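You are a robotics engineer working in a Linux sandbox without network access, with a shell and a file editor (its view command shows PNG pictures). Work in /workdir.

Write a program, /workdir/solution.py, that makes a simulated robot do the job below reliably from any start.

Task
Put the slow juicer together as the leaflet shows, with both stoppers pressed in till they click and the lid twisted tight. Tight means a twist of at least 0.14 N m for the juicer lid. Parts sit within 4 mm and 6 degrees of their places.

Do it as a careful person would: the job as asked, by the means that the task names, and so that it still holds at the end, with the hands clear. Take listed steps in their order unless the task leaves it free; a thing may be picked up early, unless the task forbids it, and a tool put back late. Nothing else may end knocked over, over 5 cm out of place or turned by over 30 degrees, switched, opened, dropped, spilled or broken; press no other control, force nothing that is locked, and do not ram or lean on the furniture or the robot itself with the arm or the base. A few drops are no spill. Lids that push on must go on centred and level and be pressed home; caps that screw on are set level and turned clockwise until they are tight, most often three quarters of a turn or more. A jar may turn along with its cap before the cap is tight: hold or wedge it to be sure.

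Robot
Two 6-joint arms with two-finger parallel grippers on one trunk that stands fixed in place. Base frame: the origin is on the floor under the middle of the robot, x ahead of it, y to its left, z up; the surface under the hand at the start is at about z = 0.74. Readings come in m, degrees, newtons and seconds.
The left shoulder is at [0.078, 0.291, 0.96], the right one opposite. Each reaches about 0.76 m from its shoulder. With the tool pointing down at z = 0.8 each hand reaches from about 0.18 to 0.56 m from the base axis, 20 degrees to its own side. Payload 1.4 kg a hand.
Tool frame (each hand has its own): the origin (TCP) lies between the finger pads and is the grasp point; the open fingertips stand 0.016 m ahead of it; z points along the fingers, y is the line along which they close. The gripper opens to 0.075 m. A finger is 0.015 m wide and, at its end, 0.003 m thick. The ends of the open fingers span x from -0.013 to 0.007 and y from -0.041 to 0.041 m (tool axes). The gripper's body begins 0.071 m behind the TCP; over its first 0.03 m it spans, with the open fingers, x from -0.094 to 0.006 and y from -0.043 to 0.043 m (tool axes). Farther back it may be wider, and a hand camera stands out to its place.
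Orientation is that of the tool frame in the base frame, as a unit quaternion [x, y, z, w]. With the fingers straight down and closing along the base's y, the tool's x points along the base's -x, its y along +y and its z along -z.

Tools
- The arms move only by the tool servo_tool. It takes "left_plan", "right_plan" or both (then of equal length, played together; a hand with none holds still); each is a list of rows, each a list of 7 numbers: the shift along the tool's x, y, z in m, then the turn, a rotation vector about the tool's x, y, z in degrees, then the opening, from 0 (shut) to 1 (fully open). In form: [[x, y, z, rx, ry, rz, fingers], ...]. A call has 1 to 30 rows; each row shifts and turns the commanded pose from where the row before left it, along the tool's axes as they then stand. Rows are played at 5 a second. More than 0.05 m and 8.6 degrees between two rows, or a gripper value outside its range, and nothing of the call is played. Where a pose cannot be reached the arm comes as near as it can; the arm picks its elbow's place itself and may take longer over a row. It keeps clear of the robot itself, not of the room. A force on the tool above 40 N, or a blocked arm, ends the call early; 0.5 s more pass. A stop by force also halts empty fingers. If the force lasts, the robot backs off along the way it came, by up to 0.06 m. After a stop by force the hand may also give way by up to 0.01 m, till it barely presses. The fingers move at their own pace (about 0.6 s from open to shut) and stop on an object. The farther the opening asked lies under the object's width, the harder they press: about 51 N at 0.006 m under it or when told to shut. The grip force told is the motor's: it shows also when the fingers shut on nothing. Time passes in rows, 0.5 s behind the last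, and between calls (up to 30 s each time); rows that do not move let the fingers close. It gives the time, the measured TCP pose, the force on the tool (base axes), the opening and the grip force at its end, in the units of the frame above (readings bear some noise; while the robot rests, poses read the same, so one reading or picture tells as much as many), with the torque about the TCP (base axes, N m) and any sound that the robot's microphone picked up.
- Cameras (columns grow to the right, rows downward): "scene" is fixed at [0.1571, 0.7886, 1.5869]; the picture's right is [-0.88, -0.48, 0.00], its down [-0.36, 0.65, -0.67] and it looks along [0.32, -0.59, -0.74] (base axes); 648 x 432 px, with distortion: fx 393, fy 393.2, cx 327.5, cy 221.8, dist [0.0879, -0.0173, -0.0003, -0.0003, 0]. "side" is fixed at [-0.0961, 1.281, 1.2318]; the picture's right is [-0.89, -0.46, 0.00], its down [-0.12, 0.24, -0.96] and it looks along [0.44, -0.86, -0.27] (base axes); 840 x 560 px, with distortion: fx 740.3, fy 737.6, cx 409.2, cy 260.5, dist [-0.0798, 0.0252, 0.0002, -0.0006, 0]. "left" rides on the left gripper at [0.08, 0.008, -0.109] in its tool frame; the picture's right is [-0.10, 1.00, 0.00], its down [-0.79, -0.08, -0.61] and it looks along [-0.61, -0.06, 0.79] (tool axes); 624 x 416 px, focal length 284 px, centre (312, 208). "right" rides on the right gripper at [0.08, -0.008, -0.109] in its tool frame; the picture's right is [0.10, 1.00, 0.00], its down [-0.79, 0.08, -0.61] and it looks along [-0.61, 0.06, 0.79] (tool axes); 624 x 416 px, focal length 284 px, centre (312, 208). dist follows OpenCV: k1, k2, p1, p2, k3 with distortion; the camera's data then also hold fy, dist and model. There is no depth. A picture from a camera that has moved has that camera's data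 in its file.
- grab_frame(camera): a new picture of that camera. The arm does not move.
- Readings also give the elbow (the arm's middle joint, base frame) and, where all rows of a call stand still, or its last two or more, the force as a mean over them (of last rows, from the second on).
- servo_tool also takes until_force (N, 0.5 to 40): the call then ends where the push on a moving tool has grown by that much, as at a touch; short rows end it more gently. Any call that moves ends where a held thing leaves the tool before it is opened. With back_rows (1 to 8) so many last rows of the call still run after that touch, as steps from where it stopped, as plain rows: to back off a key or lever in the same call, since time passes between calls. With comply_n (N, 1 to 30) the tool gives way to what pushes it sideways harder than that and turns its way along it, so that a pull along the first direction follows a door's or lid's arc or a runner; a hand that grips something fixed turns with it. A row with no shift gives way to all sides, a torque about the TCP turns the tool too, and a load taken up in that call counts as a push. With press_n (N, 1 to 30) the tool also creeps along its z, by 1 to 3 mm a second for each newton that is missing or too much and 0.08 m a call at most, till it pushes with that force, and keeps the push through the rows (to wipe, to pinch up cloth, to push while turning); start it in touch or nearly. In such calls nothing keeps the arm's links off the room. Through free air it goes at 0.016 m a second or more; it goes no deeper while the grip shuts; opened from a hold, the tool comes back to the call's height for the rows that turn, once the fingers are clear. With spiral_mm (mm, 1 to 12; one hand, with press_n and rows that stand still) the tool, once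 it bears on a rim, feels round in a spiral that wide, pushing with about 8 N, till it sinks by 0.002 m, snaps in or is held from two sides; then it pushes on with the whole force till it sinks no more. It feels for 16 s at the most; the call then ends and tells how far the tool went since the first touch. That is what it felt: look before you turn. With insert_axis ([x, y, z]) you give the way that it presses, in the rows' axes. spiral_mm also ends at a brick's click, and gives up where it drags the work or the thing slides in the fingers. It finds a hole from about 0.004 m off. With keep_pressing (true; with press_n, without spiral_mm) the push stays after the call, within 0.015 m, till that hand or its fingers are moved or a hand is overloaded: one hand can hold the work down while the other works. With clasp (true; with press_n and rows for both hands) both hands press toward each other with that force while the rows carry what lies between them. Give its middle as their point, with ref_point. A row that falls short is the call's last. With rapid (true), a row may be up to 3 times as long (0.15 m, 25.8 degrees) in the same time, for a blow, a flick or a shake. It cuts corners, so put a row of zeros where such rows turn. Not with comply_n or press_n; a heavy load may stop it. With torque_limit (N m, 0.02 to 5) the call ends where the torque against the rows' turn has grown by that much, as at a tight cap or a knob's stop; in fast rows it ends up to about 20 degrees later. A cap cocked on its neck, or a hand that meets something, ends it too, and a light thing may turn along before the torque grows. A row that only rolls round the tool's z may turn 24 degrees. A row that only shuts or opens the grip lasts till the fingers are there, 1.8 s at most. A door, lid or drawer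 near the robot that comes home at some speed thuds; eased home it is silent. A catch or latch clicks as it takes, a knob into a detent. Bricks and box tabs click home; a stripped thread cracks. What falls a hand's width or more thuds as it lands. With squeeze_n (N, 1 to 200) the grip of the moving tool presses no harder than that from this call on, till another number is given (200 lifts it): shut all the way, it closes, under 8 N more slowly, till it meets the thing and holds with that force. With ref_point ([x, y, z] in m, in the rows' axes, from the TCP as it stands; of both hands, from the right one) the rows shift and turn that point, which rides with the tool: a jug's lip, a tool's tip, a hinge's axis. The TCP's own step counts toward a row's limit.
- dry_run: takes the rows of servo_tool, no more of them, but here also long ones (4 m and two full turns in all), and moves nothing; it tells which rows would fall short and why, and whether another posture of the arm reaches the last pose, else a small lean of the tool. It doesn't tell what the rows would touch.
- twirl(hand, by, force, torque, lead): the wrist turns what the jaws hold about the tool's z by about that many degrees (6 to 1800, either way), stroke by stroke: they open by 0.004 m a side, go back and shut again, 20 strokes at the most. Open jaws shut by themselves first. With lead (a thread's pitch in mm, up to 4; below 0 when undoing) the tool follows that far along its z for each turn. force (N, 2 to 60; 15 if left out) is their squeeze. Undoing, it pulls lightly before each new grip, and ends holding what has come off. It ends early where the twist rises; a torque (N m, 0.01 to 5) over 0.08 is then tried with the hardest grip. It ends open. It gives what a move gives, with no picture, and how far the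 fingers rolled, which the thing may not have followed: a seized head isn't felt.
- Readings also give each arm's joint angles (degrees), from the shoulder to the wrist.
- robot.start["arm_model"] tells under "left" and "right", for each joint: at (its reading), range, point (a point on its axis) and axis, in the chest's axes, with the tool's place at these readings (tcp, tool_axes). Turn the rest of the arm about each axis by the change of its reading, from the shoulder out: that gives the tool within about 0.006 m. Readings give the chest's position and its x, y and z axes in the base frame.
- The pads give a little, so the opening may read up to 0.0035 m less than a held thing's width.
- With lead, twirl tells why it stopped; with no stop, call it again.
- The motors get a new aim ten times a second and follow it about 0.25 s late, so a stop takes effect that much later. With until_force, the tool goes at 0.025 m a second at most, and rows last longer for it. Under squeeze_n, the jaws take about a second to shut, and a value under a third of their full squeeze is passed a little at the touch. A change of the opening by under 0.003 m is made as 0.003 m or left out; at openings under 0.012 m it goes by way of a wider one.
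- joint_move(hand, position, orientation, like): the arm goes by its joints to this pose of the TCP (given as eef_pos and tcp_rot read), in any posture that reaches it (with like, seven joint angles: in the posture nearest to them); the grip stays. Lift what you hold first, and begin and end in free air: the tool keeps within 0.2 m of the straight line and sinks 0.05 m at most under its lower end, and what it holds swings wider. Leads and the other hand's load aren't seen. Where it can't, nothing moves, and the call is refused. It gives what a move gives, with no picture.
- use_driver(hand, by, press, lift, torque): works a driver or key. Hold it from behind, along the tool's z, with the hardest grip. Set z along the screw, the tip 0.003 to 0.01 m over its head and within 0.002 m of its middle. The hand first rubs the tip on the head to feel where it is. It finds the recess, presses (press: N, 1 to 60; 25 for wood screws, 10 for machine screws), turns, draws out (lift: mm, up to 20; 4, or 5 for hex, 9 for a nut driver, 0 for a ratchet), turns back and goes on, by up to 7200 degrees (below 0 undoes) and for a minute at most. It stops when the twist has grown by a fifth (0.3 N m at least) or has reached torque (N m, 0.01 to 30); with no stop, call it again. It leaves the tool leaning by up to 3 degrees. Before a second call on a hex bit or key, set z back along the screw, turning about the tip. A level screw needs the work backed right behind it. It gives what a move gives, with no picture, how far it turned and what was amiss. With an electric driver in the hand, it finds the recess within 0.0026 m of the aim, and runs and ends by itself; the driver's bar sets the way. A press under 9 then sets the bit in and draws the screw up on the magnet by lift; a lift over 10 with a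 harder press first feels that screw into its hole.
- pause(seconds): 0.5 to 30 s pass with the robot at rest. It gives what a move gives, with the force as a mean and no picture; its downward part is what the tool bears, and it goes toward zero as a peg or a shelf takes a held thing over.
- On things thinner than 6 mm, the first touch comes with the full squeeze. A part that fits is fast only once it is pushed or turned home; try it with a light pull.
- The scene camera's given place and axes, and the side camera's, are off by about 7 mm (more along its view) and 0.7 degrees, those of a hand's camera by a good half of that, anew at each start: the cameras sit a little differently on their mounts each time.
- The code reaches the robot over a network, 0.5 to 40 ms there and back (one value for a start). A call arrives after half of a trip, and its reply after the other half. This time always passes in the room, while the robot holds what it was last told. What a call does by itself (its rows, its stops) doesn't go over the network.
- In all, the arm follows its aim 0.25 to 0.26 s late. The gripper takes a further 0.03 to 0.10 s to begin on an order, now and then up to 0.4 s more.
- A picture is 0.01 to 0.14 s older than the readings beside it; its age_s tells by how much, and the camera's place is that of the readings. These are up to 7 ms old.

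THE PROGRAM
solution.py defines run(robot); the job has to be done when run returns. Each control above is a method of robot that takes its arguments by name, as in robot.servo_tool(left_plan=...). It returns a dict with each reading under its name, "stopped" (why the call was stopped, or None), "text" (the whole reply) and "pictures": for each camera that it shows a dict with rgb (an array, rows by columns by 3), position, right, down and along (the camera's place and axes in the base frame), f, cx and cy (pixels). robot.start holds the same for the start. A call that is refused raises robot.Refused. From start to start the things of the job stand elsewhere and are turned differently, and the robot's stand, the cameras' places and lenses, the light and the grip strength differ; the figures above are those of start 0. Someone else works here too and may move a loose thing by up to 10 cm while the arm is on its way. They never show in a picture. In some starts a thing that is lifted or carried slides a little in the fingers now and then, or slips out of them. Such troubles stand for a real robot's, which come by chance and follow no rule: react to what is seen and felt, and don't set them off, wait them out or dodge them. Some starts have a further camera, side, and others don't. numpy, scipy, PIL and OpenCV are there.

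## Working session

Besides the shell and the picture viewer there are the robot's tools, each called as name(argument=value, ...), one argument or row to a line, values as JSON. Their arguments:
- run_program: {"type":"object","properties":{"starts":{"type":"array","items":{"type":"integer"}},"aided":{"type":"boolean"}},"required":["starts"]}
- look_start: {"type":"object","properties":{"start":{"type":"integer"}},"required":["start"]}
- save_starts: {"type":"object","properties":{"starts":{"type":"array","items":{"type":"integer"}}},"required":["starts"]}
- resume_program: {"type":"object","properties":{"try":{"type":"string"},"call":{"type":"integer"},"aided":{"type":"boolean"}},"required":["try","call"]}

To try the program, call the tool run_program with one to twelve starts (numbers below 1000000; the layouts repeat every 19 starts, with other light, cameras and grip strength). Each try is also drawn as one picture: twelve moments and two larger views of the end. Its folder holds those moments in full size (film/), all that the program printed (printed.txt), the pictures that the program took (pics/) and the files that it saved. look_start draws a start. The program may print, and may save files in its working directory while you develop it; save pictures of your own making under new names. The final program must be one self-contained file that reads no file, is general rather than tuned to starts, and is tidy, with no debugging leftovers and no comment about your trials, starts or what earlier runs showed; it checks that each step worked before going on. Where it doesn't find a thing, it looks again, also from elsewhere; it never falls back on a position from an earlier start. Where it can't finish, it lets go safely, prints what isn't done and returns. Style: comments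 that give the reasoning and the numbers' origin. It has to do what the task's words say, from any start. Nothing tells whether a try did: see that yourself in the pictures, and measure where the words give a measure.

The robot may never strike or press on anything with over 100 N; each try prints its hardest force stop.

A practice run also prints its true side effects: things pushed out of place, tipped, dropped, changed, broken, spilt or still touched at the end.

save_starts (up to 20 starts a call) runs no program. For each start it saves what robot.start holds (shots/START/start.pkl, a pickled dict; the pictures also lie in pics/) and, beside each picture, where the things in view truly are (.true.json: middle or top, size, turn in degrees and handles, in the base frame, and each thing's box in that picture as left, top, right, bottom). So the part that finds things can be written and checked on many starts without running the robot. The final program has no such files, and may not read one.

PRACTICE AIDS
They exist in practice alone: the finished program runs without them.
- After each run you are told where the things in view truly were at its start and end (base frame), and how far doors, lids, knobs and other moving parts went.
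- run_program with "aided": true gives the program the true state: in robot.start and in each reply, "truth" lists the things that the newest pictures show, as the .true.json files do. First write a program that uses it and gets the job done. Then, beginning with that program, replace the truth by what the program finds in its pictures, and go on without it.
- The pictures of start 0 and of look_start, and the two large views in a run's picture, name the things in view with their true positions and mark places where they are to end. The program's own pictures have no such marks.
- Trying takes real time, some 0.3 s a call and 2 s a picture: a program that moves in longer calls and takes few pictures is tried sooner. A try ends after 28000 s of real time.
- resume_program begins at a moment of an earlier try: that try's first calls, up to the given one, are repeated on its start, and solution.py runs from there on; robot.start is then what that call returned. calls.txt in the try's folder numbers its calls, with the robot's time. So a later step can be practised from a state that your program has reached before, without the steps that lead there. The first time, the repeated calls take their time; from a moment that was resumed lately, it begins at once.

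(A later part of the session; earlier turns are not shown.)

```bash
cd /workdir && cat src/g_plan.py src/h_look.py
```

```text
# ---------------------------------------------------------------------------
# Choosing hand and grip. The arms are short for this table, so most grips have to be tilted.
# ---------------------------------------------------------------------------

TILTS = np.arange(-30, 86, 5) * DEG
HEADINGS = np.arange(0, 360, 10) * DEG
PAD, PAD_RADIUS = np.array([-2, 0, 9]) * MM, 7.5 * MM  # the largest circle on a fingertip, in tool axes
Grip = namedtuple("Grip", "tool width cost")  # the tool's pose in the part's axes, at heading 0


def grips_for(part):
    grips, random = [], np.random.default_rng(part.failures)  # after a failure, other grips get their chance
    for rank, (width, lowest, wall, past) in enumerate(np.array(part.step.holds) * MM):
        for offset in sorted({-wall, wall}):
            for tilt in TILTS:
                height = lowest + PAD_RADIUS * (np.cos(tilt) + abs(np.sin(tilt)))
                tool = tool_at(past, offset, height, 0, tilt) @ shift(*-PAD)
                # At about 25 degrees the camera has a good view of both the part and what lies below it.
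                cost = rank + ((tilt - 25 * DEG) / (40 * DEG)) ** 2
                grips.append(Grip(tool, width, cost + random.uniform(0, 2 * part.failures)))
    return grips


def backed_off(tool, distance):
    """The empty hand comes and goes halfway between upright and along its fingers."""
    away = unit([0, 0, 1] - tool[..., :3, Z]) * distance
    return shift(*np.moveaxis(away, -1, 0)) @ tool


def opening_for(grip, spare):
    return min(grip.width + 2 * spare, FULL_GAP)


def stance_costs(hand, part, pose, grips, rise, spare, any_yaw=False):
    """Cost of taking or leaving the part at this pose, for each grip and heading; infinite where it can't be.

    The hand has to fit there open by spare a side, to back off, and to rise with the part."""
    itself = [] if any_yaw else [(part.shape, pose)]
    costs = np.full((len(grips), len(HEADINGS)), np.inf)
    tools = pose @ turn(Z, HEADINGS) @ np.array([grip.tool for grip in grips])[:, None]
    widths = np.array([grip.width for grip in grips])
    for grip in {grip.width: grip for grip in grips}.values():
        g, h = np.nonzero((widths == grip.width)[:, None] & (hand.joints_for(tools)[1] > 0))
        room, gap = np.full(len(g), np.inf), np.full(len(g), np.inf)
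        moves = [(backed_off, distance * MM) for distance in (0, 12, 28, 50)]
        moves += [(raised, height) for height in np.linspace(rise, 0, int(rise / 0.03) + 1, endpoint=False)]
        for move, distance in moves:
            if not len(g):
                break
            q, joint_room = hand.joints_for(move(tools[g, h], distance))
            if move is raised:
                free = hand.clearance(q, grip.width, skip=[part], later=True)
            else:
                free = hand.clearance(q, opening_for(grip, spare), skip=[part], extra=itself, later=True)
            room, gap = np.minimum(room, joint_room), np.minimum(gap, free)
            keep = (room > 0) & (gap > 1 * MM)
            g, h, room, gap = g[keep], h[keep], room[keep], gap[keep]
        swivel = hand.joints_for(tools[g, h])[0][:, 4:] - [np.pi / 2, 0]
        costs[g, h] = (3 * np.exp(-room / (4 * DEG)) + 6 * np.exp(-gap / (2.5 * MM)) + 0.3 * (swivel ** 2).sum(1))
    return costs


def raised(pose, height):
    return shift(z=height) @ pose


def seat_of(part):
    """The part's final pose. Only base and bowl have a yaw that counts."""
    return part.world.parts[part.step.support].pose() @ shift(part.step.x * MM, 0, part.step.z * MM)


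def offset_of(part):
    """Where the part's foot is from its seat, in the room's axes."""
    return part.pose()[:3, 3] - seat_of(part)[:3, 3]


def lift_for(part):
    """How far the part has to go straight up to be free."""
    offset = offset_of(part)
    return max(0.04, (part.step.over + 15) * MM - offset[Z]) if norm(offset[:2]) < 0.02 else 0.04


def footprint(points):
    return cv2.convexHull(np.float32(points[:, :2]))


def free_spots(part, count):
    """Places on the table where the part has room, those first that both hands reach well."""
    world, spots = part.world, []
    taken = [footprint(apply(pose, shape.skin)) for shape, pose in world.things(part)]
    for x in np.arange(0.22, 0.66, 0.02):
        for y in np.arange(-0.56, 0.57, 0.02):
            room = min(-cv2.pointPolygonTest(outline, (x, y), True) for outline in taken) - part.shape.radius
            if room > 12 * MM and cv2.pointPolygonTest(world.table, (x, y), True) > 0.5 * part.shape.radius:
                awkward = sorted(abs(norm(hand.shoulder[:2] - (x, y)) - 0.4) for hand in world.arms)
                spots.append((awkward[0] + 0.5 * awkward[1] - 2 * min(room, 0.06), x, y))
    chosen = []
    for _, *spot in sorted(spots):
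        if len(chosen) < count and all(norm(np.subtract(spot, other)) > 0.05 for other in chosen):
            chosen.append(spot)
    return [shift(*spot, TABLE) @ turn(Z, yaw_of(seat_of(part))) for spot in chosen]


class Carry(namedtuple("Carry", "cost hand grip heading yaw spot aside", defaults=[(0, 0)])):
    """Taking a part at a heading in its own axes, and leaving it turned by yaw on a spot, or else on its seat."""

    def grasp(self, part):
        return part.pose() @ turn(Z, self.heading) @ self.grip.tool

    def goal(self, part):
        return shift(*self.aside) @ (seat_of(part) if self.spot is None else self.spot) @ turn(Z, self.yaw)

    def height(self, part):
        return part.pose()[Z, 3] - self.goal(part)[Z, 3]

    def tool(self, part, height):
        """The tool's pose that puts the part, as it now lies in the hand, this far over the goal."""
        return raised(self.goal(part), height) @ inv(part.pose()) @ self.hand.pose()


def carries(part, grips, takes, leaves, spot=None):
    """The cheapest carry for each yaw, given each hand's stance costs at the two ends."""
    best, own = [], np.array([[grip.cost] for grip in grips])
    for k, yaw in enumerate(HEADINGS):
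        total = own + np.array(takes) + np.roll(leaves, -k, -1)
        a, g, h = np.unravel_index(total.argmin(), total.shape)
        best.append(Carry(total[a, g, h], part.world.arms[a], grips[g], HEADINGS[h], yaw, spot))
    return best


def cheapest(options):
    return min(options, key=lambda carry: carry.cost)


def plan_carry(part):
    """The carry to the seat or, if there is no good one, to a spot from which there is."""
    grips, hands, stride = grips_for(part), part.world.arms, part.step.period // 10
    here = [stance_costs(hand, part, part.pose(), grips, lift_for(part), 9 * MM) for hand in hands]
    seat = np.array([stance_costs(hand, part, seat_of(part), grips, (part.step.over + 15) * MM, 5 * MM) for hand in hands])
    if part.name in TWISTED:  # the more headings a grip has on the seat, the fewer strokes it takes
        seat += 20 / np.maximum(np.isfinite(seat).sum(-1, keepdims=True) - 1, 0.1)
    best = cheapest(carries(part, grips, here, seat)[::stride])
    own = np.array([[grip.cost] for grip in grips])
    second_carry = 3  # what one more carry is worth, in the units of the stance costs
    if np.isfinite(best.cost) and best.cost < (own + here).min() + (own + seat).min() + second_carry:
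        return best
    for spot in free_spots(part, 10):
        there = [stance_costs(hand, part, spot, grips, 0.04, 9 * MM, any_yaw=True) for hand in hands]
        onward = np.array([carry.cost for carry in carries(part, grips, there, seat)])
        for k, carry in enumerate(carries(part, grips, here, there, spot)):
            best = cheapest([best, carry._replace(cost=carry.cost + np.roll(onward, k)[::stride].min() + second_carry)])
    return best

# ---------------------------------------------------------------------------
# Looking round.
# ---------------------------------------------------------------------------

# Poses of the left hand (x, y, z, heading, tilt) from which its camera sees its half of the table from several
# sides; the right hand's are their mirror images. All are at the start's height, well over the parts.
SURVEY = [(0.22, 0.18, 1.01, 10, 10), (0.28, 0.12, 1.0, 50, -5), (0.25, 0.34, 1.01, 30, 5), (0.3, 0.36, 1.0, -65, 0),
          (0.24, 0.47, 1.01, -30, 20), (0.4, 0.4, 1.01, -30, 25), (0.46, 0.25, 1.03, 10, 25), (0.46, 0.1, 1.05, -20, 28)]
# Bold things are sought first: they calibrate the arms, and what they explain can't mislead the later searches.
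SEARCH_ORDER = ["base", "hopper", "screen", "pulp cup", "pusher", "auger", "sieve", "lid", "pulp stopper",
                "juice stopper", "seal", "cage", "bowl", "leaflet", "juice cup"]
SURE = 0.42  # fit quality: the right part gives 0.45 to 0.7, a similar one in its place up to 0.4


def go_to(hand, *pose):
    goal = hand.posture(*pose)
    if hand.length(hand.q, goal) > 0.03:
        hand.travel(goal)


def room_views(world):
    return [world.view(name) for name in world.room_cameras]


def look_round(world, target, distance, count):
    """Yields pictures of a point from different sides, taken with an empty hand from about that far."""
    heading, tilt, far = (grid.ravel() for grid in np.meshgrid(HEADINGS, np.arange(0, 61, 10) * DEG, distance * np.array([1, 1.3, 1.7])))
    tools = tool_at(*target, heading, tilt) @ shift(-0.02, 0, -far)  # a little under the fingertips in the picture
    options = []
    for hand in (hand for hand in world.arms if hand.load is None and hand.other.load is None):
        q, room = hand.joints_for(tools)
        usable = np.flatnonzero(room > 3 * DEG)
        for i in usable[hand.clearance(q[usable], hand.opening, later=True) > 0.025] if len(usable) else ():
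            eye = (tools[i] @ hand.mount)[:3, 3]
            scene = [(shape, shift(*-eye) @ pose) for shape, pose in world.things()]
            hidden = cast_scene(scene, unit(target - eye)[None])[0, 0] < norm(target - eye) - 0.04
            cost = far[i] / distance + abs(tilt[i] - 20 * DEG) + 0.5 * hand.length(hand.q, q[i]) + 2 * hidden
            options.append([cost, hand, q[i], unit(eye - target)])
    for _ in range(count if options else 0):
        _, hand, q, side = min(options, key=lambda option: option[0])
        for option in options:
            option[0] += 3 * np.exp(-norm(option[3] - side) / 0.3) + 0.3 * (option[1] is not hand)
        try:
            go_to(hand.other, *PARKED)
            hand.travel(q)
        except NoWay:
            continue
        yield world.view(hand.name)


def seek(part, views, area):
    """Looks again for a part that isn't known: closer at the likeliest places, each time content with less."""
    world, views = part.world, list(views)
    for needed in SURE, 0.37, 0.32:
        for _, pose in candidates(world, part.shape, views, area, 1 if needed == SURE else 2):
            for view in look_round(world, apply(pose, part.shape.ball()[0]), 0.17, 2):
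                world.study(view)
                views.append(view)
        if find(part, views, area, needed):
            return
        area = WHOLE_TABLE
    raise Trouble(f"the {part.name} is nowhere to be seen standing")


def survey(world):
    for hand in world.arms:
        world.fit_fingers(world.view(hand.name, world.robot.start["pictures"][hand.name]))
        hand.opening = 4 * MM  # nearly shut, the fingers hide least
        go_to(hand, *PARKED)
    views = room_views(world)
    for hand in world.arms:
        for pose in SURVEY:
            go_to(hand, *pose)
            views.append(world.view(hand.name))
        go_to(hand, *PARKED)
    parts = [world.parts[name] for name in SEARCH_ORDER]
    for part in parts:
        if not find(part, views, WHOLE_TABLE, SURE) and part is world.base:
            seek(part, views, WHOLE_TABLE)
    for part in parts:
        if part.step and not part.known and not find(part, views, WHOLE_TABLE, SURE):
            seek(part, views, WHOLE_TABLE)
    world.table = footprint(np.vstack([apply(part.pose(), part.shape.skin) for part in parts if part.step]))


def relocate(part):
    """Finds a part that has been moved or dropped: first without moving, as it may be right by a hand."""
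    world, part.known = part.world, False
    area = part.pose()[:2, 3] + [[-0.16], [0.16]]  # a part is moved by 10 cm at the most
    views = room_views(world) + [world.view(hand.name) for hand in world.arms]
    if not find(part, views, area, SURE):
        for hand in world.arms:
            hand.rise(TABLE + 0.14)
        seek(part, views, area)
```

```bash
cd /workdir && cat src/i_job.py
```

```text
# ---------------------------------------------------------------------------
# Taking, carrying and leaving a part.
# ---------------------------------------------------------------------------

IN_HAND = spread(1.5, 1.5, 1.5, 1.5)  # how far a part may shift as the fingers shut or open


def confirm(hand, part):
    """Updates a standing part's pose from the hand's camera, which may also show that it has gone."""
    fit = hand.look(part)
    if fit.support > 15 and not fit.good:
        raise Lost(f"the {part.name} isn't where it was")


def confirm_held(hand, part):
    """Updates a held part's pose. It may have slid a good way, or out of the fingers."""
    if hand.gap < 1.2 * MM:  # the thinnest wall reads 2.5 mm
        raise Lost(f"the {part.name} isn't in the fingers")
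    if not hand.look(part).good:
        hand.world.fit_part(hand.world.view(hand.name), part, 7)


def take(part, carry):
    hand = carry.hand
    go_to(hand.other, *PARKED)
    hand.opening = opening_for(carry.grip, 9 * MM)
    hand.travel(hand.joints_for(backed_off(carry.grasp(part), 50 * MM))[0])
    # Someone may move the part up to the last moment, so there is a look before each move and before the grip.
    for distances in (24,), (9, 0):
        confirm(hand, part)
        for distance in distances:
            hand.steer(backed_off(carry.grasp(part), distance * MM))
    confirm(hand, part)
    if hand.line_up(carry.grasp(part), 1.5 * MM) > 4 * MM:
        raise Trouble(f"the {hand.name} hand doesn't get to the {part.name}")
    lift = lift_for(part)
    hand.fingers(0, squeeze_n=part.step.squeeze)
    part.put(part.pose(), IN_HAND, hand)
    hand.load = part
    hand.slide(raised(hand.pose(), lift))
    confirm_held(hand, part)


def descend(part, carry, rest):
    """Lowers the held part to that height over its goal. False if it is held up sooner.

    The force reading is mostly friction, so a touch is told by the tool staying behind. In steps of 6 mm the
    soft arm then presses with some 10 N."""
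    start, end = carry.height(part), rest - 1.5 * MM
    for height in np.linspace(start, end, int(np.ceil(abs(start - end) / (6 * MM))) + 1)[1:]:
        carry.hand.slide(carry.tool(part, height))
        if carry.height(part) > height + 4.5 * MM:
            break
    confirm_held(carry.hand, part)
    return carry.height(part) < rest + 2.5 * MM


# Where a part is tried if it is held up on a rim, in mm from where its seat is seen. The fits leave 1 to 2 mm.
TRIES = [(0, 0), (0, 0)] + [(radius * np.cos(angle), radius * np.sin(angle)) for radius, count in ((1.8, 5), (3.6, 9))
                            for angle in np.arange(count) * 4 * np.pi / count]


def bring(part, carry):
    """Carries the held part to its goal and lowers it there; on its seat, also pushes or turns it home."""
    hand, step = carry.hand, part.step
    over, entry, rest = np.array([step.over, step.entry, step.rest] if carry.spot is None else [20, 3, 0]) * MM
    finish = FINISH.get(part.name) if carry.spot is None else None
    hand.travel(hand.joints_for(carry.tool(part, over + 15 * MM))[0])
    confirm_held(hand, part)
    hand.steer(carry.tool(part, entry + 11 * MM))
    for x, y in TRIES:
        attempt = carry._replace(aside=(x * MM, y * MM))
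        hand.steer(attempt.tool(part, entry + 7 * MM))
        confirm_held(hand, part)
        hand.line_up(attempt.tool(part, entry + 3 * MM), 1 * MM, level=True)
        if not descend(part, attempt, rest):
            entry = min(entry, carry.height(part))
        elif finish is None or finish(part, carry):
            return
        hand.slide(raised(hand.pose(), 6 * MM))
    raise Trouble(f"the {part.name} doesn't go down")


def let_go(part, carry):
    hand, pose = carry.hand, part.pose()
    hand.slide(hand.pose())  # takes off what push is left
    hand.fingers(opening_for(carry.grip, 5 * MM))
    hand.load = None
    if carry.spot is None:
        part.put(pose, spread(1.5, 2.5, 1.5, 1.5), part.world.parts[part.step.support], spread(1, 1, 1, 1))
    else:
        part.put(shift(*pose[:2, 3], TABLE) @ turn(Z, yaw_of(pose)), spread(2, 0.15, 0.15, 2), play=STANDING)


# ---------------------------------------------------------------------------
# The parts that need more than setting down.
# ---------------------------------------------------------------------------

def push_seal_home(part, carry):
    """The seal is tight all the way down the shaft. Pushed off its middle it cocks, so it stays in the grip."""
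    hand = carry.hand
    hand.fingers(0, squeeze_n=30)
    if hand.gap < 22 * MM:  # it is squashed flat unless it is on the shaft
        hand.fingers(0, squeeze_n=part.step.squeeze)
        return False
    for force in 6, 10, 14, 20, 26, 32:
        hand.slide(carry.tool(part, max(carry.height(part) - 8 * MM, 0)), pace=4 * MM, push=(0, 0, -force))
        if hand.force[Z] > 25:  # the most that a push fit takes
            break
    return True


def click_stopper(part, carry):
    """Pushed straight down, a spout would tip the bowl from 11 N on; so the push leans toward the bowl's foot."""
    world, hand = part.world, carry.hand
    clicks = world.clicks
    way = 0.6 * unit((world.parts["bowl"].pose() - seat_of(part))[:3, 3] * [1, 1, 0]) - [0, 0, 1]
    for force in 14, 20, 26, 32:
        hand.slide(carry.tool(part, 0), pace=4 * MM, push=force * way)
        part.done = world.clicks > clicks
        if part.done or norm(hand.force) > 30:
            break
    return part.done


def strokes(part, carry, stride, push, count):
    """Turns the held part clockwise under a light push and yields at each stride; regrips where the arm ends."""
    hand = carry.hand
    grasp = inv(shift(*part.pose()[:3, 3])) @ hand.pose()
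    part.put(part.pose(), IN_HAND, part.world.parts[part.step.support])

    def tool(angle):
        return shift(*part.pose()[:3, 3]) @ turn(Z, -angle) @ grasp

    angles = np.arange(-30, 31) * 5 * DEG
    q, room = hand.joints_for(tool(angles))
    barred = angles[(room < 1 * DEG) | (hand.clearance(q, opening_for(carry.grip, 5 * MM)) < 1 * MM)]
    first, last = barred[barred < 0].max(initial=angles[0]) + 5 * DEG, barred[barred > 0].min(initial=angles[-1]) - 5 * DEG
    start = 0
    for _ in range(count):
        for angle in np.linspace(start, last, int(np.ceil((last - start) / stride)) + 1):
            hand.slide(tool(angle), push=(0, 0, -push))
            yield
        hand.slide(hand.pose())
        hand.fingers(opening_for(carry.grip, 5 * MM))
        hand.play(hand.aim_for(tool(angle)) for angle in last + (first - last) * eased((last - first) / (5 * DEG)))
        hand.look(part)
        hand.line_up(tool(first), 1.5 * MM)
        hand.fingers(0, squeeze_n=part.step.squeeze)
        start = first


def key_auger(part, carry):
    """The auger's socket is a hexagon: it drops onto the shaft once in 60 degrees."""
    hand, top = carry.hand, carry.hand.pose()[Z, 3]
    grasp = part.pose()[:3, 3] - hand.pose()[:3, 3]
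    for _ in strokes(part, carry, 7 * DEG, 6, 4):
        if hand.pose()[Z, 3] < top - 4 * MM:
            part.put(raised(part.pose(), hand.pose()[Z, 3] + grasp[Z] - part.pose()[Z, 3]), IN_HAND, hand)
            carry = carry._replace(yaw=yaw_of(inv(seat_of(part)) @ part.pose()))
            descend(part, carry, 0)
            hand.slide(carry.tool(part, 0), push=(0, 0, -10))
            return True
    raise Trouble("the auger doesn't drop onto the shaft")


def tighten_lid(part, carry):
    """The thread runs at about 0.1 N m for half a turn, then ends hard. The fingers slip at 0.6 N m, which is safe."""
    hand, hard = carry.hand, 0
    for _ in strokes(part, carry, 20 * DEG, 3, 10):
        twist = hand.torque + np.cross(hand.pose()[:3, 3] - part.pose()[:3, 3], hand.force)
        # Twice in a row, and with room over the 0.14 N m asked for the joints' friction of some 0.15 N m.
        hard = hard + 1 if twist[Z] > 0.35 else 0
        if hard == 2:
            part.put(seat_of(part), IN_HAND, hand)
            part.done = True
            return True
    raise Trouble("the lid doesn't get tight")


FINISH = {"seal": push_seal_home, "auger": key_auger, "pulp stopper": click_stopper, "juice stopper": click_stopper,
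          "lid": tighten_lid}


# ---------------------------------------------------------------------------
# The job.
# ---------------------------------------------------------------------------

def seated(part):
    """The task allows 4 mm and 6 degrees; the rest is for what the pictures may be off."""
    return norm(offset_of(part)) < 3.5 * MM and lean_of(inv(seat_of(part)) @ part.pose()) < 5 * DEG


def move(part):
    """One carry: to the seat if that can be done, else to a better place on the table."""
    carry = plan_carry(part)
    if not np.isfinite(carry.cost):
        raise Trouble(f"no hand can take the {part.name} to its place")
    take(part, carry)
    bring(part, carry)
    let_go(part, carry)
    carry.hand.slide(backed_off(carry.hand.pose(), 50 * MM))
    if not part.done:
        confirm(carry.hand, part)
        part.done = carry.spot is None and seated(part)


def assemble(part):
    for _ in range(6):
        try:
            move(part)
        except Lost:
            for hand in part.world.arms:
                if hand.load:
                    hand.load = None
                    hand.fingers(hand.gap + 10 * MM)
            relocate(part)
        if part.done:
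            return
    raise Trouble(f"the {part.name} isn't in its place")


def run(robot):
    world = World(robot)
    survey(world)
    for name in STEPS:
        assemble(world.parts[name])
    for hand in world.arms:
        go_to(hand, *PARKED)
```

```bash
cd /workdir && cat src/d_vision.py src/e_world.py
```

```text
# ---------------------------------------------------------------------------
# Pictures, and fitting a shape's edges to them.
# ---------------------------------------------------------------------------

class View:
    """A picture without distortion, in opponent colours, with the robot masked out."""

    def __init__(self, picture):
        rgb, self.f = picture["rgb"], picture["f"]
        if "dist" in picture:
            lens, ideal = (np.array([[self.f, 0, picture["cx"]], [0, fy, picture["cy"]], [0, 0, 1]])
                           for fy in (picture["fy"], self.f))
            rgb = cv2.undistort(rgb, lens, np.array(picture["dist"]), None, ideal)
        self.centre = np.array([picture["cx"], picture["cy"]]) - 0.5  # pixel centres are whole numbers here
        self.given = frame(np.c_[picture["right"], picture["down"], picture["along"]], picture["position"])
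        # Table, walls and floor are grey and fill the brighter half: they set white balance and exposure.
        sample = rgb[::4, ::4].reshape(-1, 3).astype(float)
        grey = np.median(sample[sample.sum(1) > np.percentile(sample.sum(1), 45)], 0)
        self.colour = cv2.transform((rgb * (0.55 / grey)).astype(np.float32), OPPONENT)
        self.covered = (rgb.max(2) == 0).astype(np.uint8) if "dist" in picture else np.zeros(rgb.shape[:2], np.uint8)
        self.own_hand = np.zeros_like(self.covered)
        self.to_tool = np.eye(4)
        self.slopes = {}

    def pixels(self, points):
        return points[..., :2] / np.maximum(points[..., 2:], 1e-3) * self.f + self.centre

    def at(self, image, pixels, outside=0):
        grid = pixels.astype(np.float32).reshape(len(pixels), -1, 2)
        values = cv2.remap(image, grid, None, cv2.INTER_LINEAR, borderValue=outside)
        return values.reshape(pixels.shape[:-1] + image.shape[2:])

    def cover_balls(self, places, radii):
        for place, radius in zip(places, radii):
            if place[2] > 1.5 * radius:
                size = radius * self.f * norm(place) / place[2] ** 2 + 3
                cv2.circle(self.covered, tuple(self.pixels(place).astype(int).tolist()), int(size), 1, -1)

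    def cover_hand(self, mount, gap):
        """Draws the camera's own hand. All of it lies at x below 8 mm in tool axes."""
        self.to_tool = mount
        pieces = [finger[i:i + 2].reshape(-1, 3) for finger in finger_slices(gap) for i in range(len(FINGER) - 1)]
        for corners in pieces + [CARRIAGE]:
            hull = cv2.convexHull(np.round(self.pixels(apply(inv(mount), corners))).astype(np.int32))
            cv2.fillConvexPoly(self.own_hand, hull, 1)
        self.near_hand = cv2.dilate(self.own_hand, np.ones((9, 9), np.uint8))

    def shows(self, points):
        """Whether points in camera axes are in the picture and not behind the robot."""
        pixels = self.pixels(points)
        inside = np.all((pixels > 3) & (pixels < np.array(self.covered.shape[::-1]) - 4), -1) & (points[:, 2] > 0.03)
        u, v = np.round(pixels[inside]).astype(int).T
        hidden = self.covered[v, u] > 0
        if self.own_hand.any():
            hidden |= (self.near_hand[v, u] > 0) & (apply(self.to_tool, points[inside])[:, X] < 8 * MM)
        inside[inside] = ~hidden
        return inside

    def slope(self, blur):
        """The picture's gradient to the right and downward."""
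        if blur not in self.slopes:
            smooth = cv2.GaussianBlur(self.colour, (0, 0), blur)
            self.slopes[blur] = [cv2.Sobel(smooth, -1, i, 1 - i, scale=blur / 8) for i in (1, 0)]
        return self.slopes[blur]


def cast_scene(scene, rays):
    """Like Shape.cast, for (shape, pose in camera axes) pairs; the last column tells which was hit."""
    hits = np.tile([np.inf, GREY, 0, -1, -1], (len(rays), 1))
    for k, (shape, pose) in enumerate(scene):
        middle, radius = shape.ball()
        middle = apply(pose, middle)
        i = np.flatnonzero(middle @ middle - (rays @ middle) ** 2 < radius ** 2)
        if len(i):
            own = shape.cast(inv(pose)[:3, 3], rays[i] @ pose[:3, :3])
            nearer = own[:, 0] < hits[i, 0]
            hits[i[nearer], :4], hits[i[nearer], 4] = own[nearer], k
    return hits


class Edges:
    """Points on a thing's edges, with the direction and the colour step that the picture should show."""

    def __init__(self, view, pose, points, tangents, steps, weights):
        self.view, self.pose, self.points, self.steps, self.weights = view, pose, points, steps, weights
        seen = apply(pose, points)
        self.pixels = view.pixels(seen)
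        along = unit(view.pixels(apply(pose, points + 1e-4 * tangents)) - self.pixels)
        self.normals = np.c_[-along[:, 1], along[:, 0]]
        # How far each point moves across its edge, in pixels, for a step of the thing in its own axes.
        rate = np.c_[self.normals, -(self.normals * seen[:, :2]).sum(1) / seen[:, 2]] * view.f / seen[:, 2:]
        rate = rate @ pose[:3, :3]
        self.rates = np.c_[rate, np.cross(points, rate)]
        size = norm(steps, axis=1)
        self.clear = size == 0  # an edge of clear plastic may be lighter or darker than what is behind it
        self.needed = np.clip(0.25 * size, 0.02, 0.08)

    @classmethod
    def of_shape(cls, view, shape, pose, others, spacing, any_colour):
        eye = inv(pose)[:3, 3]
        points, tangents, paints = shape.outline(eye, spacing * max(norm(eye - shape.ball()[0]), 0.1) / view.f)
        keep = view.shows(apply(pose, points))
        points, tangents, clear = points[keep], tangents[keep], paints[keep] == CLEAR
        seen = apply(pose, points)
        depth = norm(seen, axis=1)
        across = np.cross(seen / depth[:, None], tangents @ pose[:3, :3].T)
        # A ray just to each side of a point tells whether it is in sight, and which paints meet there.
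        offset = unit(across) * (0.8 * depth / view.f)[:, None]
        a, b = np.split(cast_scene([(shape, pose)] + others, unit(np.vstack([seen + offset, seen - offset]))), 2)
        near, far = np.minimum(a[:, 0], b[:, 0]), np.maximum(a[:, 0], b[:, 0])
        own = np.where(a[:, 0] < b[:, 0], a[:, 4], b[:, 4]) == 0
        divides = np.any(a[:, 3:] != b[:, 3:], 1) | (far > near + 4 * MM)
        keep = np.where(clear, near > depth - 3 * MM, own & divides & (abs(near - depth) < 15 * MM))
        keep &= (far > depth - 3 * MM) & (norm(across, axis=1) > 0.3)
        keep &= (near > depth - 5 * MM) | (abs(tangents[:, Z]) > 0.1)
        if len(points):
            before_hand = view.at(view.own_hand, view.pixels(seen)) > 0
            for hit in a, b:
                hit[before_hand & (hit[:, 0] > depth + 0.03), 1:3] = BLACK, 0
        # The light comes from above. Where colours differ, brightness counts for less, as it varies more.
        lit = [PAINT[hit[:, 1].astype(int)] * np.where(hit[:, 1] == GREY, 1, 0.8 + 0.3 * hit[:, 2])[:, None]
               for hit in (a, b)]
        steps = lit[0] - lit[1]
        steps[:, 0] *= np.where(norm(steps[:, 1:], axis=1) > 0.1, 0.4, 1)
        steps[clear] = 0
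        keep &= clear | (norm(steps, axis=1) > 0.02)
        weights = np.where(clear | (a[:, 1] == b[:, 1]), 0.3, 1)
        return cls(view, pose, points[keep], tangents[keep], steps[keep] * (not any_colour), weights[keep])

    @classmethod
    def of_fingers(cls, view, pose, gap):
        shares = (np.arange(5)[:, None, None] + 0.5) / 5
        tangents = np.diff(FINGER_OUTLINE, axis=0)
        points = (FINGER_OUTLINE[:-1] + shares * tangents + [0, gap / 2, 0]).reshape(-1, 3)
        tangents = np.tile(unit(tangents), (5, 1))
        points, tangents = np.vstack([points, points * [1, -1, 1]]), np.vstack([tangents, tangents * [-1, 1, -1]])
        return cls(view, pose, points, tangents, np.tile([-0.3, 0, 0], (len(points), 1)), np.ones(len(points)))

    def agreement(self, change):
        """How much a colour change, of shape (points, any, 3), is like the expected step."""
        return np.where(self.clear[:, None], norm(change, axis=2), np.einsum("ntc,nc->nt", change, unit(self.steps)))

    def scores(self, poses, blur):
        """How well the edges fall on the picture's at each of these poses."""
        pixels = self.view.pixels(apply(poses, self.points)).swapaxes(0, 1)
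        right, down = (self.view.at(slope, pixels) for slope in self.view.slope(blur))
        change = right * self.normals[:, 0, None, None] + down * self.normals[:, 1, None, None]
        strength = self.agreement(change) / (0.7 * self.needed[:, None])
        return self.weights @ (strength / (1 + abs(strength))) / self.weights.sum()

    def probe(self, reach):
        """Finds the picture's edges along each normal: their offsets, and strengths from 0 to 1."""
        t = np.arange(-reach - 1.5, reach + 1.6, 0.5)
        line = self.pixels[:, None] + self.normals[:, None] * t[:, None]
        along = self.normals[:, None, ::-1] * [-1, 1]
        profile = sum(self.view.at(self.view.colour, line + k * along) for k in (-1.3, 0, 1.3)) / 3
        change = profile[:, 4:] - profile[:, :-4]
        step = self.agreement((change[:, :-2] + 2 * change[:, 1:-1] + change[:, 2:]) / 4) / self.needed[:, None]
        a, b, c = step[:, :-2], step[:, 1:-1], step[:, 2:]
        peak = (b > a) & (b >= c) & (b > 0.3)
        self.offsets = t[4:-4] + 0.25 * (a - c) / np.where(peak, a - 2 * b + c, -1)
        self.strengths = np.where(peak, b * b / (1 + b * b), 0)

    def match(self, step, sigma):
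        """For the thing moved by a step: the offset of the likeliest edge at each point, and its credit."""
        credit = self.strengths * np.exp(-0.5 * ((self.offsets - (self.rates @ step)[:, None]) / sigma) ** 2)
        best = np.arange(len(credit)), credit.argmax(1)
        return self.offsets[best], credit[best]


class Fit:
    """A thing's pose in camera axes, fitted to one picture, starting from a pose with a covariance."""
    FEWEST = 12  # edge points

    def __init__(self, edges_at, pose, covariance):
        self.pose, self.quality, self.support = pose, 0.0, 0.0
        edges = edges_at(pose, 6)
        self.in_sight = len(edges.points) >= self.FEWEST
        if not self.in_sight:
            return
        self.search(edges, covariance)
        prior = inv(covariance)
        for sigma in 2.5, 1.5, 1.0:
            edges = edges_at(self.pose, 4)
            if len(edges.points) < self.FEWEST:
                return
            edges.probe(int(2 * sigma) + 1)
            back, step = step_between(self.pose, pose), np.zeros(6)
            for _ in range(3):
                offsets, credit = edges.match(step, sigma)
                # Neighbouring points err alike, so each counts as good to about 1.5 pixels only.
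                weighted = edges.rates.T * credit * edges.weights / 2
                information, pull = weighted @ edges.rates, weighted @ offsets
                step = np.linalg.solve(information + prior, pull + prior @ back)
            self.pose = self.pose @ nudge(step)
        self.edges, self.credit = edges, edges.match(step, 1.0)[1]
        self.support = edges.weights.sum()
        self.quality = self.credit @ edges.weights / self.support
        # What the picture alone says, as a step from the fitted pose, with the shapes' own errors added.
        self.noise = inv(information + np.diag(spread(100, 100, 60, 60) ** -2))
        self.step = self.noise @ (pull - information @ step)
        sight = 0.004 * (inv(self.pose)[:3, 3])
        self.noise += np.diag(spread(0.3, 0.3, 0.4, 0.4) ** 2)
        self.noise[:3, :3] += np.outer(sight, sight)

    def search(self, edges, covariance):
        """Where the edges may be several pixels off, tries random poses and closes in on the best."""
        random, origin, best = np.random.default_rng(0), self.pose, np.zeros(6)
        root = np.linalg.cholesky(covariance)
        doubt, scale = np.sqrt(np.mean(np.sum((edges.rates @ root) ** 2, 1))), 1.0
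        while doubt * scale > 1.5:
            steps = best + scale * random.normal(size=(800 if scale == 1 else 300, 6)) @ root.T
            steps[0] = best
            scores = edges.scores(origin @ nudge(steps), 4 if doubt * scale > 12 else 2 if doubt * scale > 4 else 1.3)
            best = steps[np.argmax(scores - 0.004 * np.sum((steps @ inv(root).T) ** 2, 1))]
            scale *= 0.55
        self.pose = origin @ nudge(best)


# ---------------------------------------------------------------------------
# What is known: one Kalman filter over the errors of arms and cameras and the poses of all parts.
# ---------------------------------------------------------------------------

STANDING = spread(1, 0.15, 0.15, 1)  # doubt about a part that stands on the table


class Part:
    """A thing whose pose is reckoned from the table, from the hand that holds it, or from the base."""

    def __init__(self, world, name):
        self.world, self.name = world, name
        self.shape = SHAPES["stopper" if "stopper" in name else name]
        self.state = world.enlarge(np.zeros(6), STANDING)
        self.known, self.parent, self.rest, self.play = False, None, np.eye(4), STANDING
        self.failures, self.done = 0, False
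        self.step = STEPS.get(name)

    def pose(self, state=None):
        own = self.rest @ nudge((self.world.state if state is None else state)[..., self.state])
        return own if self.parent is None else self.parent.pose(state) @ own

    def put(self, pose, doubt, parent=None, play=None):
        """Starts afresh from this pose. Play is how far the part may have shifted between two looks."""
        self.known, self.parent = True, parent
        self.rest = pose if parent is None else inv(parent.pose()) @ pose
        self.play = doubt if play is None else play
        self.world.forget(self.state, 0, doubt)
        self.world.state[self.state] = 0


class World:
    GOOD, GOOD_IN_SHADE = 0.33, 0.52  # share of a shape's edges that a picture has to confirm

    def __init__(self, robot):
        self.robot, self.state, self.covariance = robot, np.zeros(0), np.zeros((0, 0))
        self.arms = [Hand(self, "left"), Hand(self, "right")]
        self.room_cameras = {name: self.enlarge(np.zeros(6), spread(7, 12, 0.7, 0.7))
                             for name in ("scene", "side") if name in robot.start["pictures"]}
        self.parts = {name: Part(self, name) for name in ["base", "leaflet", *STEPS]}
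        self.base = self.parts["base"]
        self.fixtures = [(SHAPES["stand"], shift(z=TABLE))]
        self.table = None  # an outline within which there surely is table
        self.clicks = 0

    def enlarge(self, mean, doubt):
        start = len(self.state)
        self.state = np.r_[self.state, mean]
        self.covariance = np.pad(self.covariance, (0, len(mean)))
        self.covariance[start:, start:] = np.diag(doubt ** 2)
        return np.arange(start, len(self.state))

    def forget(self, indices, keep, doubt):
        """Scales what is known about these states and adds new doubt."""
        self.covariance[indices] *= keep
        self.covariance[:, indices] *= keep
        self.covariance[indices, indices] += doubt ** 2

    def follow(self, arm, q):
        """An arm's local error fades as its joints move; 10 degrees is a guess at how fast."""
        keep, local = np.exp(-norm(q - arm.q_seen) / (10 * DEG)), arm.state[Arm.LOCAL]
        self.state[local] *= keep
        self.forget(local, keep, Arm.SPREAD[Arm.LOCAL] * np.sqrt(1 - keep ** 2))
        arm.q_seen = q

    def known_parts(self):
        return [part for part in self.parts.values() if part.known]

    def things(self, *without):
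        return self.fixtures + [(part.shape, part.pose()) for part in self.known_parts() if part not in without]

    def view(self, camera, picture=None):
        view = View(picture or self.robot.grab_frame(camera=camera)["pictures"][camera])
        view.name, view.arm = camera, next((arm for arm in self.arms if arm.name == camera), None)
        if view.arm:
            view.q, view.gap = view.arm.q, view.arm.gap
            view.cover_hand(view.arm.mount @ nudge(self.state[view.arm.state[Arm.MOUNT]]), view.gap)
        for arm in self.arms:
            places, radii = arm.balls(arm.q)
            count = len(LINK_BALLS) if arm is view.arm else len(radii)
            view.cover_balls(apply(inv(self.camera(view)), places[:count]), radii[:count])
        return view

    def camera(self, view, state=None):
        state = self.state if state is None else state
        if view.arm is None:
            return view.given @ nudge(state[..., self.room_cameras[view.name]])
        return view.arm.true_links(view.q, state)[-1] @ view.arm.mount @ nudge(state[..., view.arm.state[Arm.MOUNT]])

    def linearise(self, pose_for):
        """A pose that depends on the state, and its step per change of the state."""
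        poses = pose_for(self.state + 1e-6 * np.eye(len(self.state) + 1, len(self.state), -1))
        return poses[0], step_between(poses[0], poses[1:]).T / 1e-6

    def absorb(self, pose_for, fit, gate=np.inf):
        """Kalman update with a fitted pose, twice over as the first errors are large. False if it jars."""
        before = self.state
        for _ in range(2):
            pose, rates = self.linearise(pose_for)
            surprise = step_between(pose, fit.pose) + fit.step + rates @ (self.state - before)
            weight = inv(rates @ self.covariance @ rates.T + fit.noise)
            fit.jar = surprise @ weight @ surprise
            if fit.jar > gate:
                self.state = before
                return False
            gain = self.covariance @ rates.T @ weight
            self.state = before + gain @ surprise
        self.covariance -= gain @ rates @ self.covariance
        self.covariance = (self.covariance + self.covariance.T) / 2
        return True

    def scene(self, view, without=None):
        to_camera = inv(self.camera(view))
        return [(shape, to_camera @ pose) for shape, pose in self.things(without)]

    def fit_fingers(self, view):
        def pose_for(state):
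            return inv(view.arm.mount @ nudge(state[..., view.arm.state[Arm.MOUNT]]))

        pose, rates = self.linearise(pose_for)
        fit = Fit(lambda at, _: Edges.of_fingers(view, at, view.gap), pose, rates @ self.covariance @ rates.T)
        if fit.quality > self.GOOD:
            self.absorb(pose_for, fit, 30)
        return fit

    def fit_part(self, view, part, loose=0, shaded=False):
        """Looks for a part near where it is thought to be; it may have shifted by loose times its play.

        In deep shade the paints can't be trusted, and any edge has to do."""
        def pose_for(state):
            return inv(self.camera(view, state)) @ part.pose(state)

        def edges_at(pose, spacing):
            return Edges.of_shape(view, part.shape, pose, others, spacing, shaded)

        if view.arm:
            self.follow(view.arm, view.q)
        others = self.scene(view, part)
        pose, rates = self.linearise(pose_for)
        doubt = rates @ self.covariance @ rates.T + np.diag((spread(0.3, 0.3, 0.3, 0.3) + loose * part.play) ** 2)
        fit = Fit(edges_at, pose, doubt)
        fit.good = fit.quality > (self.GOOD_IN_SHADE if shaded else self.GOOD)
        if fit.good and not self.absorb(pose_for, fit, 25):
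            fit.good = False
            if loose:
                self.forget(part.state, 1, loose * part.play)
                fit.good = self.absorb(pose_for, fit, 40)
        return fit

    def study(self, view, watched=None):
        """Updates everything from one picture, the largest landmarks first. Returns the watched part's fit."""
        to_camera = inv(self.camera(view))

        def size(part):
            middle, radius = part.shape.ball()
            middle = apply(to_camera @ part.pose(), middle)
            off_axis = np.arccos(unit(middle)[Z]) - np.arcsin(min(radius / norm(middle), 1))
            return radius / norm(middle) * (off_axis < 50 * DEG) * (0.3 if part.name in FAINT else 1)

        for part in sorted(self.known_parts(), key=size, reverse=True):
            if part is not watched and size(part) > 0.02:
                self.fit_part(view, part)
        fit = None
        for loose, shaded in ((1, False), (3, False), (0, True)) if watched else ():
            fit = self.fit_part(view, watched, loose, shaded)
            if fit.good:
                break
        return fit


FAINT = ("juice cup", "bowl", "leaflet")  # poor landmarks: clear, or only roughly measured
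```

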